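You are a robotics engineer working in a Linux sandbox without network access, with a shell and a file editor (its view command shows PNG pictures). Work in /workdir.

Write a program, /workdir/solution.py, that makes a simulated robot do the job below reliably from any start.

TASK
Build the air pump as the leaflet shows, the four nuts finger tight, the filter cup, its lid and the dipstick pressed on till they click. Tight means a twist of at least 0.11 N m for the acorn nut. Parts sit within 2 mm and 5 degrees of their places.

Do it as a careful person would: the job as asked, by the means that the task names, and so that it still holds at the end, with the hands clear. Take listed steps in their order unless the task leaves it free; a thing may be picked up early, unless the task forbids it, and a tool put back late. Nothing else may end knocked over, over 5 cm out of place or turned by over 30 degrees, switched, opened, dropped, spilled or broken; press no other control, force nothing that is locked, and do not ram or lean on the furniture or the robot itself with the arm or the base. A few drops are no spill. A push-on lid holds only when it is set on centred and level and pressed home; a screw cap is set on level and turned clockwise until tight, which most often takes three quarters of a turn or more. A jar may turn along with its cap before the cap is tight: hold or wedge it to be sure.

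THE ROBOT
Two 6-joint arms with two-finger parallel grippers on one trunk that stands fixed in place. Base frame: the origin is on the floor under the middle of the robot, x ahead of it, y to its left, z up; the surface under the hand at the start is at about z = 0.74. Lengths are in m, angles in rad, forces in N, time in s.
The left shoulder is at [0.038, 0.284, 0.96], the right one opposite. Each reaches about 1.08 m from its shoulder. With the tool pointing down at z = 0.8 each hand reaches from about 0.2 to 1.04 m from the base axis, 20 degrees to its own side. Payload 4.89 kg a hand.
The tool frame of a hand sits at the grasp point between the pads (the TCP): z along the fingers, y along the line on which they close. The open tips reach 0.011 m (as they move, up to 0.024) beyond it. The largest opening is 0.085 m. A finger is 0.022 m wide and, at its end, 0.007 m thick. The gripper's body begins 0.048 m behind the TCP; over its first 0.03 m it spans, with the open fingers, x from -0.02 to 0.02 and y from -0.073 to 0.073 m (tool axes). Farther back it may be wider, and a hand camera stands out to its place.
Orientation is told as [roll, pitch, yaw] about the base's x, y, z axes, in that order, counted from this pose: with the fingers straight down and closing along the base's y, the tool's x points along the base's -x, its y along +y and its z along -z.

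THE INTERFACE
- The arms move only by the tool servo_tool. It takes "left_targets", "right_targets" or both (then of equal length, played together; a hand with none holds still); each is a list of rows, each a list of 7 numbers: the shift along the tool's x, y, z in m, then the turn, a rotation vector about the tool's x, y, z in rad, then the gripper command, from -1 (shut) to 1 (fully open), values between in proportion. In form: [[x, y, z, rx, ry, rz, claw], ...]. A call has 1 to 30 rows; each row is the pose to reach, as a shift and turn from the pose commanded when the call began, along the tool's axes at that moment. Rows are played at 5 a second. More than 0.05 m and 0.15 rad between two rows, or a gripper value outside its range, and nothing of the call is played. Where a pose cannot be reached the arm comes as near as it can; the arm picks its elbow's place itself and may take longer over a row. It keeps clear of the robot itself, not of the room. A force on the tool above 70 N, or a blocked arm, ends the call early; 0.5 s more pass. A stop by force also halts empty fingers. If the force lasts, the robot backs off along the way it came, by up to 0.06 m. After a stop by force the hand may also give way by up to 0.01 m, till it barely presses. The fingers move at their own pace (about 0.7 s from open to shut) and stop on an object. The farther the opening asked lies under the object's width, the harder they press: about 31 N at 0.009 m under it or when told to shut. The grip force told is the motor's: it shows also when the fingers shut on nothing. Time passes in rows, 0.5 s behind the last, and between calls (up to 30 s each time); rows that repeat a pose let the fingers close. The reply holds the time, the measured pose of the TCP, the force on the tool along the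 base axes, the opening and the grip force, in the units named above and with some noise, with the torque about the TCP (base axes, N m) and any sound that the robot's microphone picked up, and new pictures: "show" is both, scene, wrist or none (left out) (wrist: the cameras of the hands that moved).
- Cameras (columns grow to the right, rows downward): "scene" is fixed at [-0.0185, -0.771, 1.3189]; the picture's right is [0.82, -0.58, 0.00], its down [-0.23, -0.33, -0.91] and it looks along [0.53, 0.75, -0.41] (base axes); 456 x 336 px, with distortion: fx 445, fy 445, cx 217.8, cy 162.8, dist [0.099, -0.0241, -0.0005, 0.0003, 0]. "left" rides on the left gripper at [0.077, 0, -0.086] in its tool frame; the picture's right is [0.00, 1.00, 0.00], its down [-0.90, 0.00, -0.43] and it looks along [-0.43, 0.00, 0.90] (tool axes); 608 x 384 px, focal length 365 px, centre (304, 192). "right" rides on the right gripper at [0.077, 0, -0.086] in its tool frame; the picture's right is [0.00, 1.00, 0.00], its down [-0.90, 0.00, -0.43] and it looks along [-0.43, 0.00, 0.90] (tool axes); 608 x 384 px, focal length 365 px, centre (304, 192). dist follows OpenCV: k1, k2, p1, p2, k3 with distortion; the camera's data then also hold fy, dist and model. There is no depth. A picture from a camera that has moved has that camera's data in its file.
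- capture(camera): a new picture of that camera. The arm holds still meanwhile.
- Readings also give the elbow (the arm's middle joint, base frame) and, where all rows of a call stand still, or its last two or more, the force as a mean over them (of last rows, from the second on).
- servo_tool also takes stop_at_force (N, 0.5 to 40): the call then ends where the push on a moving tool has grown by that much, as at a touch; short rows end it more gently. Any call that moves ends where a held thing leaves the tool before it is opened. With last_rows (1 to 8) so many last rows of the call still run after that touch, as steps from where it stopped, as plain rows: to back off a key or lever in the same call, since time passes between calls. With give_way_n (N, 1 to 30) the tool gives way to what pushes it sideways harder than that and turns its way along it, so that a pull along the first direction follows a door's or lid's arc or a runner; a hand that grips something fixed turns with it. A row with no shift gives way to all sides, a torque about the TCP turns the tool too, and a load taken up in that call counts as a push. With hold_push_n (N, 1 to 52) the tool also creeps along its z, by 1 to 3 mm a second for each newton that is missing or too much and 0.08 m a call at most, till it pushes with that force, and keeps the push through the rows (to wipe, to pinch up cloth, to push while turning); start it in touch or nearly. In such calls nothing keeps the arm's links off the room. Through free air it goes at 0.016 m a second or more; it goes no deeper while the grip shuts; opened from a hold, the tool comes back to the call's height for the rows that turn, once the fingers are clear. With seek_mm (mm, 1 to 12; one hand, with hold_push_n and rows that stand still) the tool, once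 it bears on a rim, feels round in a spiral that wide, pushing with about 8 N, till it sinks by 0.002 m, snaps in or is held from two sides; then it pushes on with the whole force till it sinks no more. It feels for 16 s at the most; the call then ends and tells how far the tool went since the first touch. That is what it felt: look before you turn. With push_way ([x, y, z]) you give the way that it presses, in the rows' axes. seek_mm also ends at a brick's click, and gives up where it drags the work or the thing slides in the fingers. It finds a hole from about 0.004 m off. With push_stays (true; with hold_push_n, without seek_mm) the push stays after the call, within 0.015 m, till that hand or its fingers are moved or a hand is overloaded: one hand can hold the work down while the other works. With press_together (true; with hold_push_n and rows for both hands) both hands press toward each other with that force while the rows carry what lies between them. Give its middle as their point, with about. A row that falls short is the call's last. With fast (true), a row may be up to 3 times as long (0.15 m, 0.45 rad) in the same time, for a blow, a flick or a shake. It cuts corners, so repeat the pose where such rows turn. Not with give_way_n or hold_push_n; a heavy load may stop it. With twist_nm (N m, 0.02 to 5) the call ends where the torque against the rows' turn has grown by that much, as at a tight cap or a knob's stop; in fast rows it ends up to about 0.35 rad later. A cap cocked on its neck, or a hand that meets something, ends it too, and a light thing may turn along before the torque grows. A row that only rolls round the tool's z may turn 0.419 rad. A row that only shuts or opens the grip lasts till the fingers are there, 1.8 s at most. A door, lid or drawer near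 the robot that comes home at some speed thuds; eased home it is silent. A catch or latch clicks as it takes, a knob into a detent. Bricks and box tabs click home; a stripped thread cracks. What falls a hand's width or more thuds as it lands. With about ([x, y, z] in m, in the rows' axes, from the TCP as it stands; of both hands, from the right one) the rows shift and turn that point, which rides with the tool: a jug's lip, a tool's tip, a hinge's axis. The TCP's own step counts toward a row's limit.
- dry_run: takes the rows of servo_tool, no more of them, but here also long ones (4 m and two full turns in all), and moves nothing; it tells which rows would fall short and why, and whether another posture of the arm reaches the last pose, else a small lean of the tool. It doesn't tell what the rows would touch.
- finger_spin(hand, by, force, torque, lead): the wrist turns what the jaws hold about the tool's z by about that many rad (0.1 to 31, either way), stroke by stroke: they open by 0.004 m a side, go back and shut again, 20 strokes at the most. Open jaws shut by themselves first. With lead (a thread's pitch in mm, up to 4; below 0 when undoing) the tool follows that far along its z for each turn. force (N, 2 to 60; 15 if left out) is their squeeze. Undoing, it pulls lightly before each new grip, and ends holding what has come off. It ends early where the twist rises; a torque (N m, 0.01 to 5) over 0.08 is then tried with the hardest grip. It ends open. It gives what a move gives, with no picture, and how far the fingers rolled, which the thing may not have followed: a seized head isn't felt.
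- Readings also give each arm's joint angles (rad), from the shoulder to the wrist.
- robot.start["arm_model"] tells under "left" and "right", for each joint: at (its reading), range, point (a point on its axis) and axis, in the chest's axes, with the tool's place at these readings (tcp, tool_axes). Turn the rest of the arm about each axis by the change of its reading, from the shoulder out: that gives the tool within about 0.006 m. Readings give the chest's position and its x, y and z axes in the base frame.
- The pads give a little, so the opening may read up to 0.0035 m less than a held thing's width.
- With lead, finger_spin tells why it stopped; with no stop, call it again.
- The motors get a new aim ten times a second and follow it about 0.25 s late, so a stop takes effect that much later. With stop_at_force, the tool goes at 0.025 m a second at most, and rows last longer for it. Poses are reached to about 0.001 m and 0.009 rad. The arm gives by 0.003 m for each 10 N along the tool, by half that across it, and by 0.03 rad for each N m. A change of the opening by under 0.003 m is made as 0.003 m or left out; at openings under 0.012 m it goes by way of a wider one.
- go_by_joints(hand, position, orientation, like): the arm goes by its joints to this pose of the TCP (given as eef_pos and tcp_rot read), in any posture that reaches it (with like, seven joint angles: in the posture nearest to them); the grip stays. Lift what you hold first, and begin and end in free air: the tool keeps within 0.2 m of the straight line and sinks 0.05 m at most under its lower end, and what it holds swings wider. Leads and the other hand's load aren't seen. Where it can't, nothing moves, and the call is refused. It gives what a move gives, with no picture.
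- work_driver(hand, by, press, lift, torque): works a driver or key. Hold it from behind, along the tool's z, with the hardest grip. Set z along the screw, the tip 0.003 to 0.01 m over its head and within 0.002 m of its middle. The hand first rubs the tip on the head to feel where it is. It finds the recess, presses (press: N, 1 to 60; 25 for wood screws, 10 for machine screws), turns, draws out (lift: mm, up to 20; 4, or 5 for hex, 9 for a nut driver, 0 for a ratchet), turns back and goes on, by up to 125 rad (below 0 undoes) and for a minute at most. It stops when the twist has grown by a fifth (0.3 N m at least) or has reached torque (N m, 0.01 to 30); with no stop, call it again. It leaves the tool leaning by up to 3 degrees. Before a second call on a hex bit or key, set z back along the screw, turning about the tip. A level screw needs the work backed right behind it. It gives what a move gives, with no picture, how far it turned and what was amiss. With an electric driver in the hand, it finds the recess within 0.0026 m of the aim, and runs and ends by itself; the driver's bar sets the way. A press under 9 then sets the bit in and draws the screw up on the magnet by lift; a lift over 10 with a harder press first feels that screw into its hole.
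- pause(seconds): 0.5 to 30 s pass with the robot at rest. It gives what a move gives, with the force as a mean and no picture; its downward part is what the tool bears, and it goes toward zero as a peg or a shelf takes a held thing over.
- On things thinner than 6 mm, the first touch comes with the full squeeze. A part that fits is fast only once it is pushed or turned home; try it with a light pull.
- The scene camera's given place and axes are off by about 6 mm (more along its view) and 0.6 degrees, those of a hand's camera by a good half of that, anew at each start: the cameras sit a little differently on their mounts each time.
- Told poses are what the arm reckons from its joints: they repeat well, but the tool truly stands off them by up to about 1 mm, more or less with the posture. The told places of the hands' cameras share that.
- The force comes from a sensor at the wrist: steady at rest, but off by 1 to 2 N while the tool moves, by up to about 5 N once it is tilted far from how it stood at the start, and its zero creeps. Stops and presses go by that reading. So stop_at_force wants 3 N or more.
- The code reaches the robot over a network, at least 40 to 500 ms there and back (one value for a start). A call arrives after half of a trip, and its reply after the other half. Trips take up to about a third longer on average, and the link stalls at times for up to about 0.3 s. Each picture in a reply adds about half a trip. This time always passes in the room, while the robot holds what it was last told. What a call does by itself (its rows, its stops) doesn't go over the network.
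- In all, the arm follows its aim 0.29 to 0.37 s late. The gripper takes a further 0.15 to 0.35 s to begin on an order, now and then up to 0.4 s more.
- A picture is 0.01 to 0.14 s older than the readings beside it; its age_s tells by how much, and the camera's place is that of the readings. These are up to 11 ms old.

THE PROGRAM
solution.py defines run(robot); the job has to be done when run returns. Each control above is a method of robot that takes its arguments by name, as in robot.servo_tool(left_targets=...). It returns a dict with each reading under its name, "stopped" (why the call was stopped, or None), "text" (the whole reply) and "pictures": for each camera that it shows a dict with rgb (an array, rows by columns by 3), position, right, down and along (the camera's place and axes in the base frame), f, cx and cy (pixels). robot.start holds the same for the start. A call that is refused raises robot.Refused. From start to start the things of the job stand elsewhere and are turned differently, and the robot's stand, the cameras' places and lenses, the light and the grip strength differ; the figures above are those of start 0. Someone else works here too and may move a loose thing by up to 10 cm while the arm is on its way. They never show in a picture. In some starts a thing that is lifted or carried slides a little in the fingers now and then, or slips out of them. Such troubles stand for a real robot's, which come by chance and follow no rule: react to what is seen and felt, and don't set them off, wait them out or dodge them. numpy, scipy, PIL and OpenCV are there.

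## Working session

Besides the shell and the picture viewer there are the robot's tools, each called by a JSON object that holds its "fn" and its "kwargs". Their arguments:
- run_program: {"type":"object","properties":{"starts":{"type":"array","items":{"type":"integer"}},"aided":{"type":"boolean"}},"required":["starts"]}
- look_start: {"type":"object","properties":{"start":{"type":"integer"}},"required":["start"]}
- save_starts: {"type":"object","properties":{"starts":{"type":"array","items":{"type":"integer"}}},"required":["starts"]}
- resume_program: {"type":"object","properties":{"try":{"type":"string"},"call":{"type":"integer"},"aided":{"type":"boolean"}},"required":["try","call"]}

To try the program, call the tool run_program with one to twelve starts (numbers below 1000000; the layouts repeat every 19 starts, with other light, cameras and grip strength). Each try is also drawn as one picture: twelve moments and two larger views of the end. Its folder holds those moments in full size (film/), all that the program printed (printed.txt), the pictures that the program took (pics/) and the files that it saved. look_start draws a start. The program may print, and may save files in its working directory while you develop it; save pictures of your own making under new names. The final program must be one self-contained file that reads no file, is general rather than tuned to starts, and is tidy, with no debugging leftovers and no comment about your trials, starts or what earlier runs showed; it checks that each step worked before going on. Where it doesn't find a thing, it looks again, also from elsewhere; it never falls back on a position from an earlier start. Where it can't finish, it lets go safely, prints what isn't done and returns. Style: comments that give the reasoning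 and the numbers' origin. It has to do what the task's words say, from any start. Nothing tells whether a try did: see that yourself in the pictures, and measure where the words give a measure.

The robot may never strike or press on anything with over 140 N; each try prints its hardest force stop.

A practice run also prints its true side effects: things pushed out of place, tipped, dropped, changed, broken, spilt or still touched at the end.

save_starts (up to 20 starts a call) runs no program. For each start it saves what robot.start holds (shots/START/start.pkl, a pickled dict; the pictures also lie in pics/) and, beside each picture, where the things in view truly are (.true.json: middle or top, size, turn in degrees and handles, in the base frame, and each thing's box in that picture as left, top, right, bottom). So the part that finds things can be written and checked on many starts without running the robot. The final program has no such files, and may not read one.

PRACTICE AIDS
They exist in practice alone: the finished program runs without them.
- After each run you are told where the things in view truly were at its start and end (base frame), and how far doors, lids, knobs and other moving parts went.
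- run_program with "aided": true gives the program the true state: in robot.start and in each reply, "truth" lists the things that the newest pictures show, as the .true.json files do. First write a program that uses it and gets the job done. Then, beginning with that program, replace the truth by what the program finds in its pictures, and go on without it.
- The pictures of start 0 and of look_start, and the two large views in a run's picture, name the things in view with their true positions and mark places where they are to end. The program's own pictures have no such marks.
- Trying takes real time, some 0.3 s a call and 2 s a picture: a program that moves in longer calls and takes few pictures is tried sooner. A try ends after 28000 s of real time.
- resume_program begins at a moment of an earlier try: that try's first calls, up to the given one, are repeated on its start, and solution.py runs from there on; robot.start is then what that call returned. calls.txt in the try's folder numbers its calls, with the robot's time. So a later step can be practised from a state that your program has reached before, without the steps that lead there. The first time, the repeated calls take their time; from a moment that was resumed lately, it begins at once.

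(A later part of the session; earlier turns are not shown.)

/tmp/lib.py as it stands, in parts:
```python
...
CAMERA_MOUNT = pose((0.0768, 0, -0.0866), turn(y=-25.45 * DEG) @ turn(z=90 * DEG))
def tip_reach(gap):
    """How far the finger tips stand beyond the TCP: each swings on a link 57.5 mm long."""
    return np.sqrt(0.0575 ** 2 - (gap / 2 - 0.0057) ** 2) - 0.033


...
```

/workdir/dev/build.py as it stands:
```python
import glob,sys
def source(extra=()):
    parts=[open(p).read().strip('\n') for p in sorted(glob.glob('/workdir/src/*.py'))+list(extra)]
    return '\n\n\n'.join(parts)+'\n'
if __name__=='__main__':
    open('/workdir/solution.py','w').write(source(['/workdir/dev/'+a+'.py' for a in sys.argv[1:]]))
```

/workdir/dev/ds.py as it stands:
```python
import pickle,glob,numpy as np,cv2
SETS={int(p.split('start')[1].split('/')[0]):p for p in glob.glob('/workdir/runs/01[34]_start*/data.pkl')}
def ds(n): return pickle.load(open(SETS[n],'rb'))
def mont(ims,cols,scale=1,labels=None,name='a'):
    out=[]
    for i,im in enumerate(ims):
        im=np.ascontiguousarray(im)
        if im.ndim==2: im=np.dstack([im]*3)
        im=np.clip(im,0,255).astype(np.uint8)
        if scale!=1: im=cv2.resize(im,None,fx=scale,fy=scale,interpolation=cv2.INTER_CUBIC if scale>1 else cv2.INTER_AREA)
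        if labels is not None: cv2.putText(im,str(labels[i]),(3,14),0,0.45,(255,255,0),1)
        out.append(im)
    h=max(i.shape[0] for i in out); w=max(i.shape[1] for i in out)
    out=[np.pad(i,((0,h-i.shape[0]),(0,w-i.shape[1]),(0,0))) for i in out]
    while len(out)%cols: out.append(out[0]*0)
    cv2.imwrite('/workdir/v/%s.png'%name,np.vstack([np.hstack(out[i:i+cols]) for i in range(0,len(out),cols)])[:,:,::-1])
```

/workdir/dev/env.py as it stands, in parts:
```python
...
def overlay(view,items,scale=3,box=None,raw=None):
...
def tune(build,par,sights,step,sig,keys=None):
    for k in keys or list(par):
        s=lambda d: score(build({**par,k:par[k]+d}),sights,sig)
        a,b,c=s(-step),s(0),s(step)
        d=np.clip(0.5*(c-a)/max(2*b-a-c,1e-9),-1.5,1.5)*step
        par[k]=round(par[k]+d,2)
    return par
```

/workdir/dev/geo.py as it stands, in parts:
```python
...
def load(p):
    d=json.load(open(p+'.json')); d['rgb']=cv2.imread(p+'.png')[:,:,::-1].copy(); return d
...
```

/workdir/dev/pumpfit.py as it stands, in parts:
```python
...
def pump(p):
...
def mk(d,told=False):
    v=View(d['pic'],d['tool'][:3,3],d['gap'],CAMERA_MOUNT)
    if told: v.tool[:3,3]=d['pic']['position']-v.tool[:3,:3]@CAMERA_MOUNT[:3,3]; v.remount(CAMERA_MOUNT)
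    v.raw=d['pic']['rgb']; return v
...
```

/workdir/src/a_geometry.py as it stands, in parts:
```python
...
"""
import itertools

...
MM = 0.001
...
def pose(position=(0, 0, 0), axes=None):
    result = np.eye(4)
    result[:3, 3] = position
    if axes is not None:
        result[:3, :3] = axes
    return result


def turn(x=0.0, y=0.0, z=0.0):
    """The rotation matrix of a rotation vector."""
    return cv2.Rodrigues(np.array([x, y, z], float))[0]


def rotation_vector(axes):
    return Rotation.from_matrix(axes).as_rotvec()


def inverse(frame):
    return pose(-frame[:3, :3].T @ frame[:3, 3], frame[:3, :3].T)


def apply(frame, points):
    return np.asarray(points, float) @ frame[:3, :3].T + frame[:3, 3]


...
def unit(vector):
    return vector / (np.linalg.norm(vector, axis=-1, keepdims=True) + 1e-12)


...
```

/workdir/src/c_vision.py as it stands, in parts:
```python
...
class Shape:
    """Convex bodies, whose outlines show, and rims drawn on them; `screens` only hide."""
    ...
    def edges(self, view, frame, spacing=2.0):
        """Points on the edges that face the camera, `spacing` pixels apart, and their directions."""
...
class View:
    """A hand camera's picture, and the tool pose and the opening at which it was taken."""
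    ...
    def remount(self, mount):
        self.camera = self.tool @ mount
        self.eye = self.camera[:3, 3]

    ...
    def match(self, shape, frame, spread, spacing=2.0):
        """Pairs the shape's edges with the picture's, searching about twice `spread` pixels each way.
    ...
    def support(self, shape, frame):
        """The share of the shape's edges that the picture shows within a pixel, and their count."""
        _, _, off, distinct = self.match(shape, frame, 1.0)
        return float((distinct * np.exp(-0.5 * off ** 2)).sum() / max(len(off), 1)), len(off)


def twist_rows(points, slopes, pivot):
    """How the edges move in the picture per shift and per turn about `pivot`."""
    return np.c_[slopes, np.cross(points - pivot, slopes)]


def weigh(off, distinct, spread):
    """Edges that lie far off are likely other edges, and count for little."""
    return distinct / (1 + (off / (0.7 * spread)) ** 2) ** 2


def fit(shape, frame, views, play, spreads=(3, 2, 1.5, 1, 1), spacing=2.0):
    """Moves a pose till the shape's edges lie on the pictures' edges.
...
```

View /workdir/v/a.png

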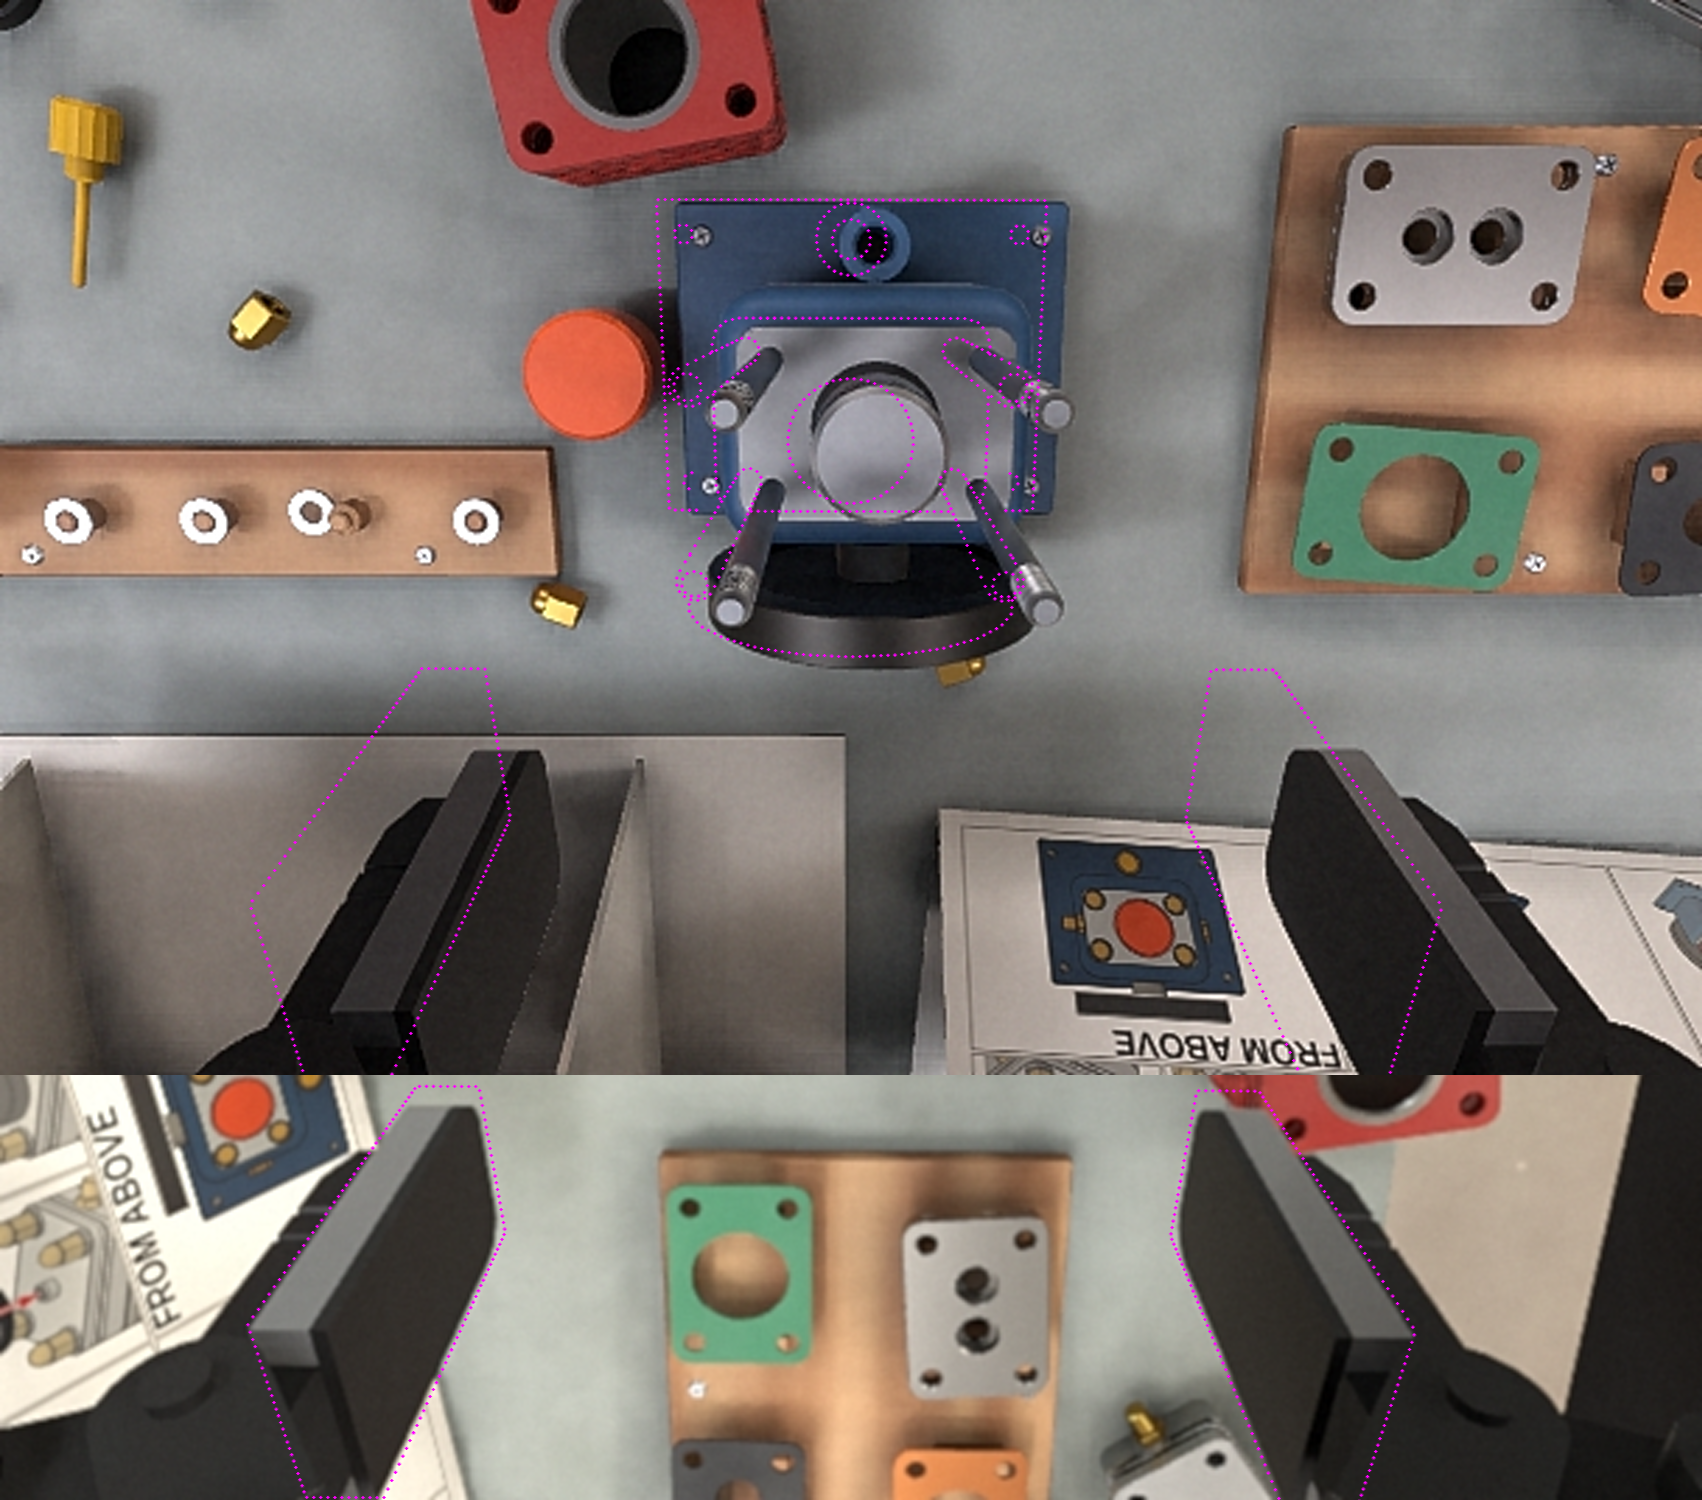

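```bash
cd /workdir/dev && python3 - <<'E'
p='/workdir/src/c_vision.py'; s=open(p).read()
s=s.replace('''def twist_rows(''','''    def scan(self, shape, frame):
        """How well the shape's edges agree with the picture's when its origin is put at each pixel.

        The outline is only slid, not drawn anew, so this serves for shifts that are small, or level
        in a view from straight above.
        """
        points, directions = shape.edges(self, frame, 1.5)
        pixels = self.pixels(points)
        along = unit(self.pixels(points + 0.1 * MM * directions) - pixels) @ (1, 1j)
        spots = np.rint(pixels - self.pixels(frame[:3, 3])).astype(int)
        low, high = np.minimum(spots.min(0), 0), np.maximum(spots.max(0), 0)
        stencil = np.zeros((high - low + 1)[::-1], complex)
        np.add.at(stencil, tuple((spots - low).T[::-1]), -along ** 2 / len(spots))
        return sum(cv2.filter2D(field, -1, part.astype(np.float32), anchor=tuple(map(int, -low)),
                                borderType=cv2.BORDER_CONSTANT)
                   for field, part in zip(self.grain, (stencil.real, stencil.imag)))

    @functools.cached_property
    def grain(self):
        """The edges' directions as cosine and sine of twice their angle, so that the sign drops out."""
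        dx, dy = self.slope
        scale = self.free / ((dx ** 2 + dy ** 2).sum(2) + 2 * self.faint ** 2)
        return [cv2.GaussianBlur(part * scale, (0, 0), 0.8) for part in ((dx ** 2 - dy ** 2).sum(2), 2 * (dx * dy).sum(2))]

    def slide(self, shape, frame, reach):
        """The pixel, within `reach` of where the origin shows, at which the shape agrees best."""
        scores = self.scan(shape, frame)
        rows, columns = np.indices(scores.shape)
        column, row = self.pixels(frame[:3, 3])
        scores[np.hypot(rows - row, columns - column) > reach] = -1
        return np.array(np.unravel_index(np.argmax(scores), scores.shape)[::-1], float)


def twist_rows(''').replace('''len(off)


    def scan''','''len(off)

    def scan''')
open(p,'w').write(s)
E
sed -i 's/^import itertools/import functools\nimport itertools/' ../src/a_geometry.py
cat > t3.py <<'E'
from pumpfit import *
par={k:float(v) for k,v in pickle.load(open('pumppar.pkl','rb')).items()}
fp=dict(w=11,r=3,tip=0,inner=0,outer=7.4,L=37.5,sil=1.3,x0=0)
def pad(p):
    g=type('g',(),p)
    a=np.linspace(0,np.pi/2,4)
    o=[(s*(g.w-g.r+g.r*np.cos(t))+g.x0,g.tip-g.r+g.r*np.sin(t)) for s in (1,-1) for t in a]+[(g.w+g.x0,-g.L),(-g.w+g.x0,-g.L)]
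    return np.array([(x,y,z) for x,z in o for y in (g.inner,g.outer)]),np.array([(g.w+g.x0,y,z) for y,z in ((g.sil,g.tip-g.r),(g.outer,g.tip-g.r),(g.outer,-g.L),(g.sil,-g.L))])
def fingers(p,gap=.0852):
    b,r=pad(p); o=np.array([0,gap/2,tip_reach(gap)])/MM; m=(1,-1,1)
    return Shape([b+o,(b+o)*m],[r+o,(r+o)*m])
def coarse(v,F):
    # camera shift from the two pads' slides
    A=[];b=[]
    for k,s in enumerate((1,-1)):
        c=np.array([0,s*v.gap/2,tip_reach(v.gap)-.005]); sh=Shape([F.bodies[k]/MM-c/MM],[F.rims[k]/MM-c/MM]); fr=v.tool@pose(c)
        px=(v.slide(sh,fr,55)-v.centre)/v.focal; l=apply(inverse(v.camera),fr[:3,3])
        for i in (0,1):
            r=np.zeros(3); r[i]=1; r[2]=-px[i]; A.append(r); b.append(r@l)
    return CAMERA_MOUNT@pose(np.linalg.lstsq(np.array(A),np.array(b),rcond=None)[0])
def calib2(shape,frame,F,views,mount,play=(.01,.01,.01,0,0,.01),spreads=(6,4,3,2,1.5,1,1),wf=1.0):
    play=np.r_[play,[.004]*3,[.008]*3]; moved=np.zeros(12)
    for spread in spreads:
        N,b=np.eye(12),-moved
        for v in views:
            v.remount(mount)
            for sh,fr,k in ((shape,frame,1),(F,v.tool,0)):
                P,S,off,dis=v.match(sh,fr,spread)
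                C=twist_rows(P,S,v.eye); R=v.camera[:3,:3]
                J=np.c_[k*twist_rows(P,S,frame[:3,3]),-C[:,:3]@R,-C[:,3:]@R]*play; W=J.T*weigh(off,dis,spread)*(1 if k else wf)
                N=N+W@J; b=b+W@off
        s=np.linalg.solve(N,b); moved+=s; s=s*play
        frame=pose(frame[:3,3]+s[:3],turn(*s[3:6])@frame[:3,:3]); mount=mount@pose(s[6:9],turn(*s[9:]))
    for v in views: v.remount(mount)
    return frame,mount
def groups(told=False):
    G=[]
    for n in SETS:
        D=ds(n)
        for h in ('left','right'):
            vs=[mk(d,told) for d in D['data'] if d['tag']=='pump' and d['hand']==h]
            if len(vs)>=3: G.append([n,h,D['origin'],vs,pose(D['origin']),CAMERA_MOUNT])
    return G
def show(G,S,F):
    for g in G:
        e=inverse(CAMERA_MOUNT)@g[5]
        print(g[0],g[1],(g[4][:3,3]-g[2])/MM,round(rotation_vector(g[4][:3,:3])[2]*1e3,1),e[:3,3]/MM,rotation_vector(e[:3,:3])*1e3,np.mean([v.support(S,g[4])[0] for v in g[3]]).round(3),np.mean([v.support(F,v.tool)[0] for v in g[3]]).round(2))
if __name__=='__main__':
    G=groups(); S=pump(par); F=fingers(fp)
    for g in G:
        ms=[coarse(v,F) for v in g[3]]; print(g[0],g[1],[(inverse(CAMERA_MOUNT)@m)[:3,3]/MM for m in ms[:3]])
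        g[5]=pose(np.median([m[:3,3] for m in ms],0),CAMERA_MOUNT[:3,:3])
        g[4],g[5]=calib2(S,g[4],F,g[3],g[5],play=(.01,.01,.01,0,0,0),wf=0)
    for step,sig in ((1,4),(.5,2),(.25,1.5),(.2,1),(.2,1)):
        tune(fingers,fp,[(v,v.tool) for g in G for v in g[3][:2]],step,sig)
        F=fingers(fp); print({k:float(x) for k,x in fp.items()})
        if sig<3:
            for g in G: g[4],g[5]=calib2(S,g[4],F,g[3],g[5],spreads=(3,2,1.5,1))
    show(G,S,F); pickle.dump(fp,open('fp.pkl','wb'))
    ims=[overlay(g[3][0],[(F,g[3][0].tool)],2.8,'all',g[3][0].raw)[650:] for g in G[2:9:3]]
    mont(ims,1)
E
time python3 t3.py
```

```text
6 left [array([ 0.62, -4.08,  3.85]), array([ 0.47, -4.2 ,  3.45]), array([ 0.78, -4.05,  3.44])]
6 right [array([ 3.09, -1.91,  3.86]), array([ 2.95, -2.18,  3.46]), array([ 2.95, -1.87,  3.46])]
5 left [array([0.59, 1.72, 9.41]), array([1.92, 2.  , 8.79]), array([ 1.68,  0.04, 14.81])]
5 right [array([ 0.47, -0.08,  1.25]), array([ 0.16, -0.28,  2.28]), array([ 0.32, -0.43,  1.74])]
1 left [array([ 0.93, -4.39,  3.86]), array([ 0.93, -4.24,  3.86]), array([ 0.93, -4.08,  3.86])]
1 right [array([3.43, 0.82, 3.03]), array([3.43, 0.82, 3.03]), array([3.43, 0.82, 3.03])]
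17 left [array([0.79, 4.43, 1.59]), array([0.79, 4.43, 1.59]), array([0.79, 4.43, 1.59])]
17 right [array([ 0.64,  2.51, -0.58]), array([ 0.48,  2.29, -0.14]), array([ 0.64,  2.51, -0.58])]
8 left [array([-7.05, -3.55,  2.29]), array([-7.47, -5.44,  0.69]), array([-7.24, -3.35,  1.9 ])]
8 right [array([0.48, 0.09, 0.56]), array([0.48, 0.09, 0.56]), array([ 0.48, -0.07,  0.56])]
3 left [array([ 3.44, -3.75, -2.83]), array([ 1.24, -5.15,  3.8 ]), array([ 1.08, -5.33,  4.21])]
3 right [array([-0.93, -2.85,  3.2 ]), array([ 0.81, -1.54, -1.92]), array([-0.78, -2.82,  2.74])]
12 left [array([ 3.83, -1.01,  0.22]), array([-2.55,  2.53,  7.43]), array([-1.8 , -2.78, -2.8 ])]
12 right [array([0.62, 0.51, 3.03]), array([0.62, 0.51, 3.04]), array([0.62, 0.51, 3.04])]
11 left [array([0.9 , 1.72, 6.98]), array([ 3.78, -0.27, 14.59]), array([ 3.78, -0.27, 14.59])]
11 right [array([ 2.06, -0.55,  1.14]), array([ 1.91, -0.49,  0.77]), array([ 1.74, -0.84,  1.27])]
{'w': 10.63, 'r': 3.83, 'tip': -0.48, 'inner': 0.11, 'outer': 7.17, 'L': 37.29, 'sil': 2.5, 'x0': -0.12}
{'w': 10.62, 'r': 3.08, 'tip': -0.74, 'inner': 0.16, 'outer': 7.27, 'L': 37.18, 'sil': 2.06, 'x0': -0.08}
{'w': 10.62, 'r': 2.84, 'tip': -0.68, 'inner': 0.15, 'outer': 7.25, 'L': 37.26, 'sil': 2.09, 'x0': -0.09}
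{'w': 10.62, 'r': 3.01, 'tip': -0.61, 'inner': 0.14, 'outer': 7.25, 'L': 37.26, 'sil': 2.09, 'x0': -0.09}
{'w': 10.62, 'r': 3.03, 'tip': -0.58, 'inner': 0.14, 'outer': 7.25, 'L': 37.24, 'sil': 2.09, 'x0': -0.09}
6 left [-0.54 -0.21 -0.55] -0.2 [ 0.44 -3.61  2.72] [0.38 2.29 1.23] 0.84 0.87
6 right [-0.38 -0.38  0.58] -1.1 [ 2.81 -2.24  3.28] [-3.82 -0.2  -1.96] 0.859 0.88
5 left [ 0.01 -0.02  0.3 ] -0.2 [-1.49  2.42 11.07] [-2.    6.41  2.14] 0.895 0.89
5 right [-0.17 -0.12  0.31] 0.6 [ 1.51  1.63 -4.02] [-5.41  0.1  -6.39] 0.857 0.8
1 left [0.03 0.02 0.2 ] 1.0 [ 1.56 -3.78  3.25] [-0.69 -0.7  11.71] 0.824 0.87
1 right [-0.53  0.2   0.41] 3.1 [3.01 0.86 1.87] [-2.31  1.27 -0.05] 0.857 0.84
17 left [0.5  0.36 0.45] 1.2 [0.52 3.78 0.18] [-6.81  1.54  0.84] 0.836 0.81
17 right [-0.32  0.2  -0.52] 2.7 [ 0.94  3.99 -2.1 ] [ 8.99 -1.63  3.08] 0.867 0.82
8 left [-0.1   0.16 -0.43] 0.1 [-7.65 -4.33  0.12] [2.89 1.36 0.66] 0.846 0.89
8 right [ 0.39  0.06 -0.46] -0.3 [ 0.01 -0.33  0.24] [-7.34  2.73 -3.57] 0.798 0.82
3 left [-0.1  -0.52 -0.07] -0.1 [ 3.3  -1.85 -2.77] [ 4.85 -1.19  1.06] 0.827 0.82
3 right [ 0.47 -0.25  1.34] 0.0 [ 0.31 -0.91 -2.22] [-4.31  3.53  4.4 ] 0.862 0.85
12 left [0.61 0.21 0.94] 0.5 [ 2.25 -0.45 -7.52] [-4.53 -0.32  1.85] 0.861 0.82
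12 right [0.25 0.22 0.65] 0.6 [0.88 0.51 2.26] [-1.48 -3.04 -2.97] 0.863 0.87
11 left [ 0.27 -0.44  0.29] -1.4 [ 2.09 -0.92  9.1 ] [-5.41  0.35  3.76] 0.829 0.88
11 right [-0.1  -0.17  0.42] -1.4 [ 4.12  2.18 -5.15] [-3.17 -1.63  6.46] 0.87 0.81
real	0m45.323s
user	0m43.833s
sys	0m1.696s
```

View /workdir/v/a.png

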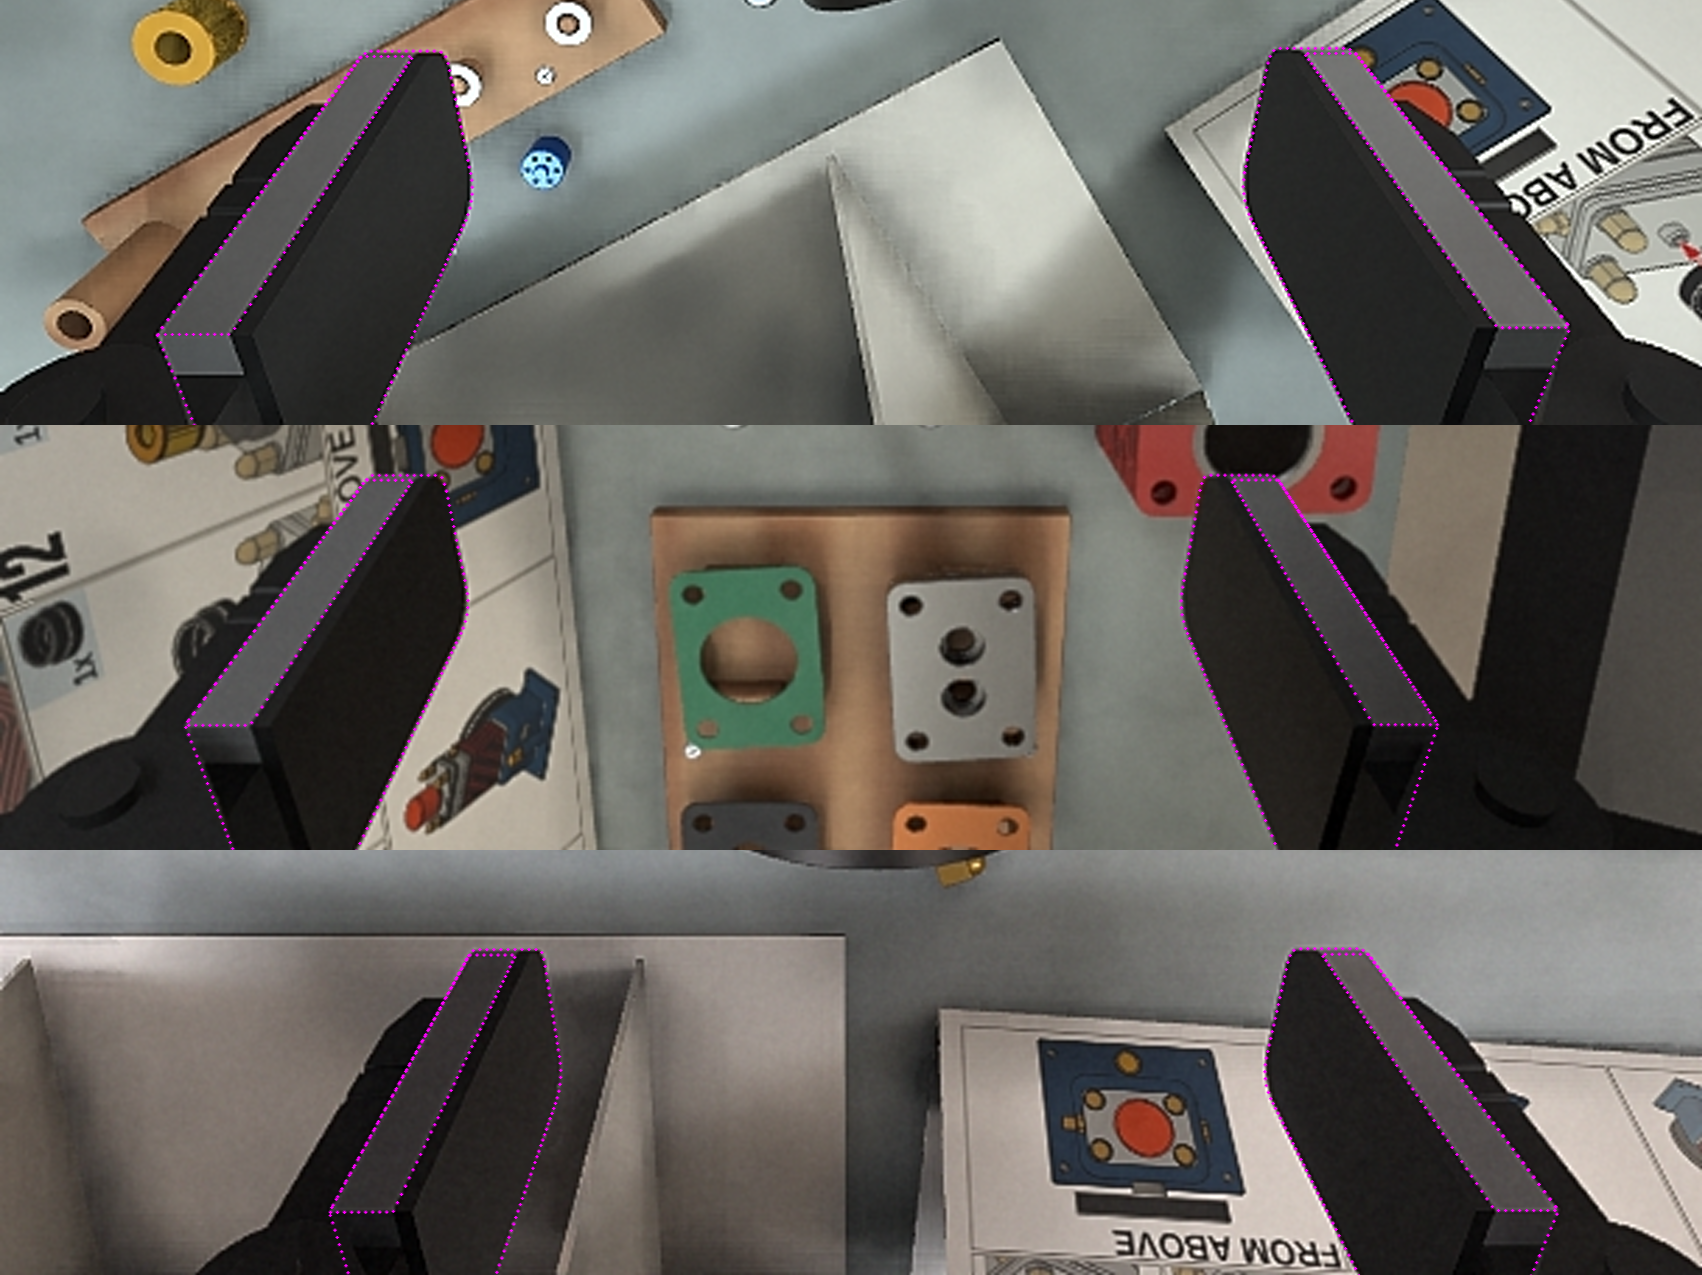

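```bash
cd /workdir/dev && python3 - <<'E'
p='/workdir/src/c_vision.py'; s=open(p).read()
s=s.replace('''        """The pixel, within `reach` of where the origin shows, at which the shape agrees best."""''','''        """The best agreement within `reach` pixels of where the origin shows, and its pixel."""''')
s=s.replace('''        return np.array(np.unravel_index(np.argmax(scores), scores.shape)[::-1], float)''','''        return scores.max(), np.array(np.unravel_index(np.argmax(scores), scores.shape)[::-1], float)''')
open(p,'w').write(s)
E
cat > t4.py <<'E'
from t3 import *
fp=pickle.load(open('fp.pkl','rb')); S=pump(par); F=fingers(fp)
def coarse(v):
    best=[]
    for dz in np.arange(-14,15,2)*MM:
        m=CAMERA_MOUNT@pose((0,0,dz)); v.remount(m); s,px=v.slide(F,v.tool,55)
        d=(v.tool[:3,3]-v.eye)@v.camera[:3,2]
        best.append((s,m@pose((*(v.pixels(v.tool[:3,3])-px)*d/v.focal,0))))
    return max(best,key=lambda x:x[0])
for told in (False,True):
    G=groups(told); out=[]
    for g in G:
        ms=[coarse(v) for v in g[3][:2]]
        g[4],g[5]=calib2(S,g[4],F,g[3],ms[0][1],spreads=(5,3,2,1.5,1,1))
        if not told: print(g[0],g[1],[(round(s,2),(inverse(g[5])@m)[:3,3]/MM) for s,m in ms])
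        per=np.array([(fit(S,g[4],[v],(.005,.005,0,0,0,0),(1,1))[:2,3]-g[4][:2,3])/MM for v in g[3]])
        out.append([*(g[4][:3,3]-g[2])/MM,np.sqrt((per**2).mean()),np.mean([v.support(S,g[4])[0] for v in g[3]])])
    out=np.array(out); print(told,out.mean(0).round(3),out.std(0))
E
time python3 t4.py
```

```text
6 left [(np.float32(0.57), array([ 0.31, -0.03, -0.73])), (np.float32(0.59), array([ 0.31, -0.03, -0.73]))]
6 right [(np.float32(0.48), array([0.28, 0.14, 0.71])), (np.float32(0.43), array([ 0.34,  0.71, -1.29]))]
5 left [(np.float32(0.51), array([ 0.53, -0.07,  0.93])), (np.float32(0.52), array([ 0.53, -0.07,  0.93]))]
5 right [(np.float32(0.64), array([0.54, 0.67, 0.03])), (np.float32(0.6), array([0.54, 0.67, 0.03]))]
1 left [(np.float32(0.5), array([-0.79,  0.16, -1.25])), (np.float32(0.52), array([-0.79,  0.16, -1.25]))]
1 right [(np.float32(0.54), array([0.41, 0.3 , 0.12])), (np.float32(0.48), array([0.41, 0.3 , 0.12]))]
17 left [(np.float32(0.57), array([ 0.25,  1.07, -0.18])), (np.float32(0.63), array([ 0.25,  1.07, -0.18]))]
17 right [(np.float32(0.55), array([-0.46, -0.56,  0.1 ])), (np.float32(0.56), array([-0.46, -0.56,  0.1 ]))]
8 left [(np.float32(0.36), array([-1.52, -1.26,  0.19])), (np.float32(0.34), array([-1.52, -1.26,  0.19]))]
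8 right [(np.float32(0.65), array([ 0.44,  0.91, -0.24])), (np.float32(0.63), array([ 0.44,  0.91, -0.24]))]
3 left [(np.float32(0.51), array([-0.04, -0.92,  0.76])), (np.float32(0.56), array([-0.04, -0.92,  0.76]))]
3 right [(np.float32(0.66), array([0.16, 0.31, 0.21])), (np.float32(0.62), array([0.16, 0.31, 0.21]))]
12 left [(np.float32(0.63), array([ 0.21,  0.72, -0.48])), (np.float32(0.61), array([-0.12,  0.4 , -0.48]))]
12 right [(np.float32(0.69), array([-0.15,  0.33, -0.26])), (np.float32(0.6), array([-0.15,  0.33, -0.26]))]
11 left [(np.float32(0.5), array([ 0.05,  0.95, -1.09])), (np.float32(0.51), array([ 0.05,  0.95, -1.09]))]
11 right [(np.float32(0.54), array([-0.14,  0.76, -0.63])), (np.float32(0.48), array([-0.46,  0.44, -0.63]))]
False [ 0.   -0.04  0.15  0.06  0.84] [0.37 0.26 0.77 0.02 0.04]
True [-0.13 -0.06  0.37  0.08  0.84] [0.55 0.47 0.75 0.04 0.05]
real	1m14.169s
user	1m11.792s
sys	0m2.536s
```

```bash
cd /workdir/dev
cat > t5.py <<'E'
from t3 import *
fp=pickle.load(open('fp.pkl','rb')); S=pump(par); F=fingers(fp)
def coarse(v):
    best=[]
    for dz in np.arange(-14,15,2)*MM:
        m=CAMERA_MOUNT@pose((0,0,dz)); v.remount(m); s,px=v.slide(F,v.tool,55)
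        d=(v.tool[:3,3]-v.eye)@v.camera[:3,2]
        best.append((s,m@pose((*(v.pixels(v.tool[:3,3])-px)*d/v.focal,0))))
    return max(best,key=lambda x:x[0])
cal={}
for g in groups():
    cal[g[0],g[1]]=calib2(S,g[4],F,g[3],coarse(g[3][0])[1],spreads=(5,3,2,1.5,1,1))
pickle.dump(cal,open('cal.pkl','wb'))
E
python3 t5.py; cat >> env.py <<'E'
def views(n,pred=lambda d:True):
    cal=pickle.load(open('/workdir/dev/cal.pkl','rb')); D=ds(n); out=[]
    for d in D['data']:
        if pred(d) and (n,d['hand']) in cal:
            f,m=cal[n,d['hand']]; v=View(d['pic'],d['tool'][:3,3],d['gap'],m); v.raw=d['pic']['rgb']; v.d=d; v.pump=f; v.n=n; v.off=f[:3,3]-D['origin']; out.append(v)
    return out
def crop(v,p,r,size=200):
    c=v.pixels(p); k=v.focal/np.linalg.norm(np.array(p)-v.eye)*r
    M=np.array([[2*k/size,0,c[0]-k],[0,2*k/size,c[1]-k]]); return cv2.warpAffine(v.raw,M,(size,size),flags=cv2.INTER_CUBIC|cv2.WARP_INVERSE_MAP)
E
cat > t6.py <<'E'
from env import *
V=[v for n in SETS for v in views(n,lambda d:d['tag'] not in('pump',))]
from collections import Counter
print(Counter(v.d['tag'] for v in V))
ims=[]
def near(name,k):
    c=[(np.linalg.norm(v.eye-t['centre']),i,t) for i,v in enumerate(V) for t in v.d['truth'] if name in t['name'] and (np.abs(v.pixels(t['centre'])-(304,170))<(220,110)).all()]
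    c.sort(key=lambda x:x[0]); seen=set(); out=[]
    for _,i,t in c:
        if (V[i].n,tuple(t['centre'])) in seen: continue
        seen.add((V[i].n,tuple(t['centre']))); out.append((V[i],t))
    return out[:k]
if __name__=='__main__':
  for name,r in (('cylinder head',.065),('valve plate',.055),('cup',.03),('acorn',.018),('outlet',.018),('dipstick',.042)):
    l=[crop(v,t['centre'],r,260) for v,t in near(name,7)]; ims+=l+[l[0]*0]*(7-len(l))
  mont(ims,7)
E
python3 t6.py
```

```text
Counter({'survey': 64, 'acorn nut': 28, 'stud washer': 10, 'outlet valve': 8, 'finned cylinder': 8, 'valve plate': 8, 'cylinder head': 8, 'base gasket': 8, 'copper gasket': 8, 'head gasket': 8, 'intake valve': 8, 'filter element': 7, 'filter cup': 4, 'filter lid': 2, 'oil dipstick': 1})
```

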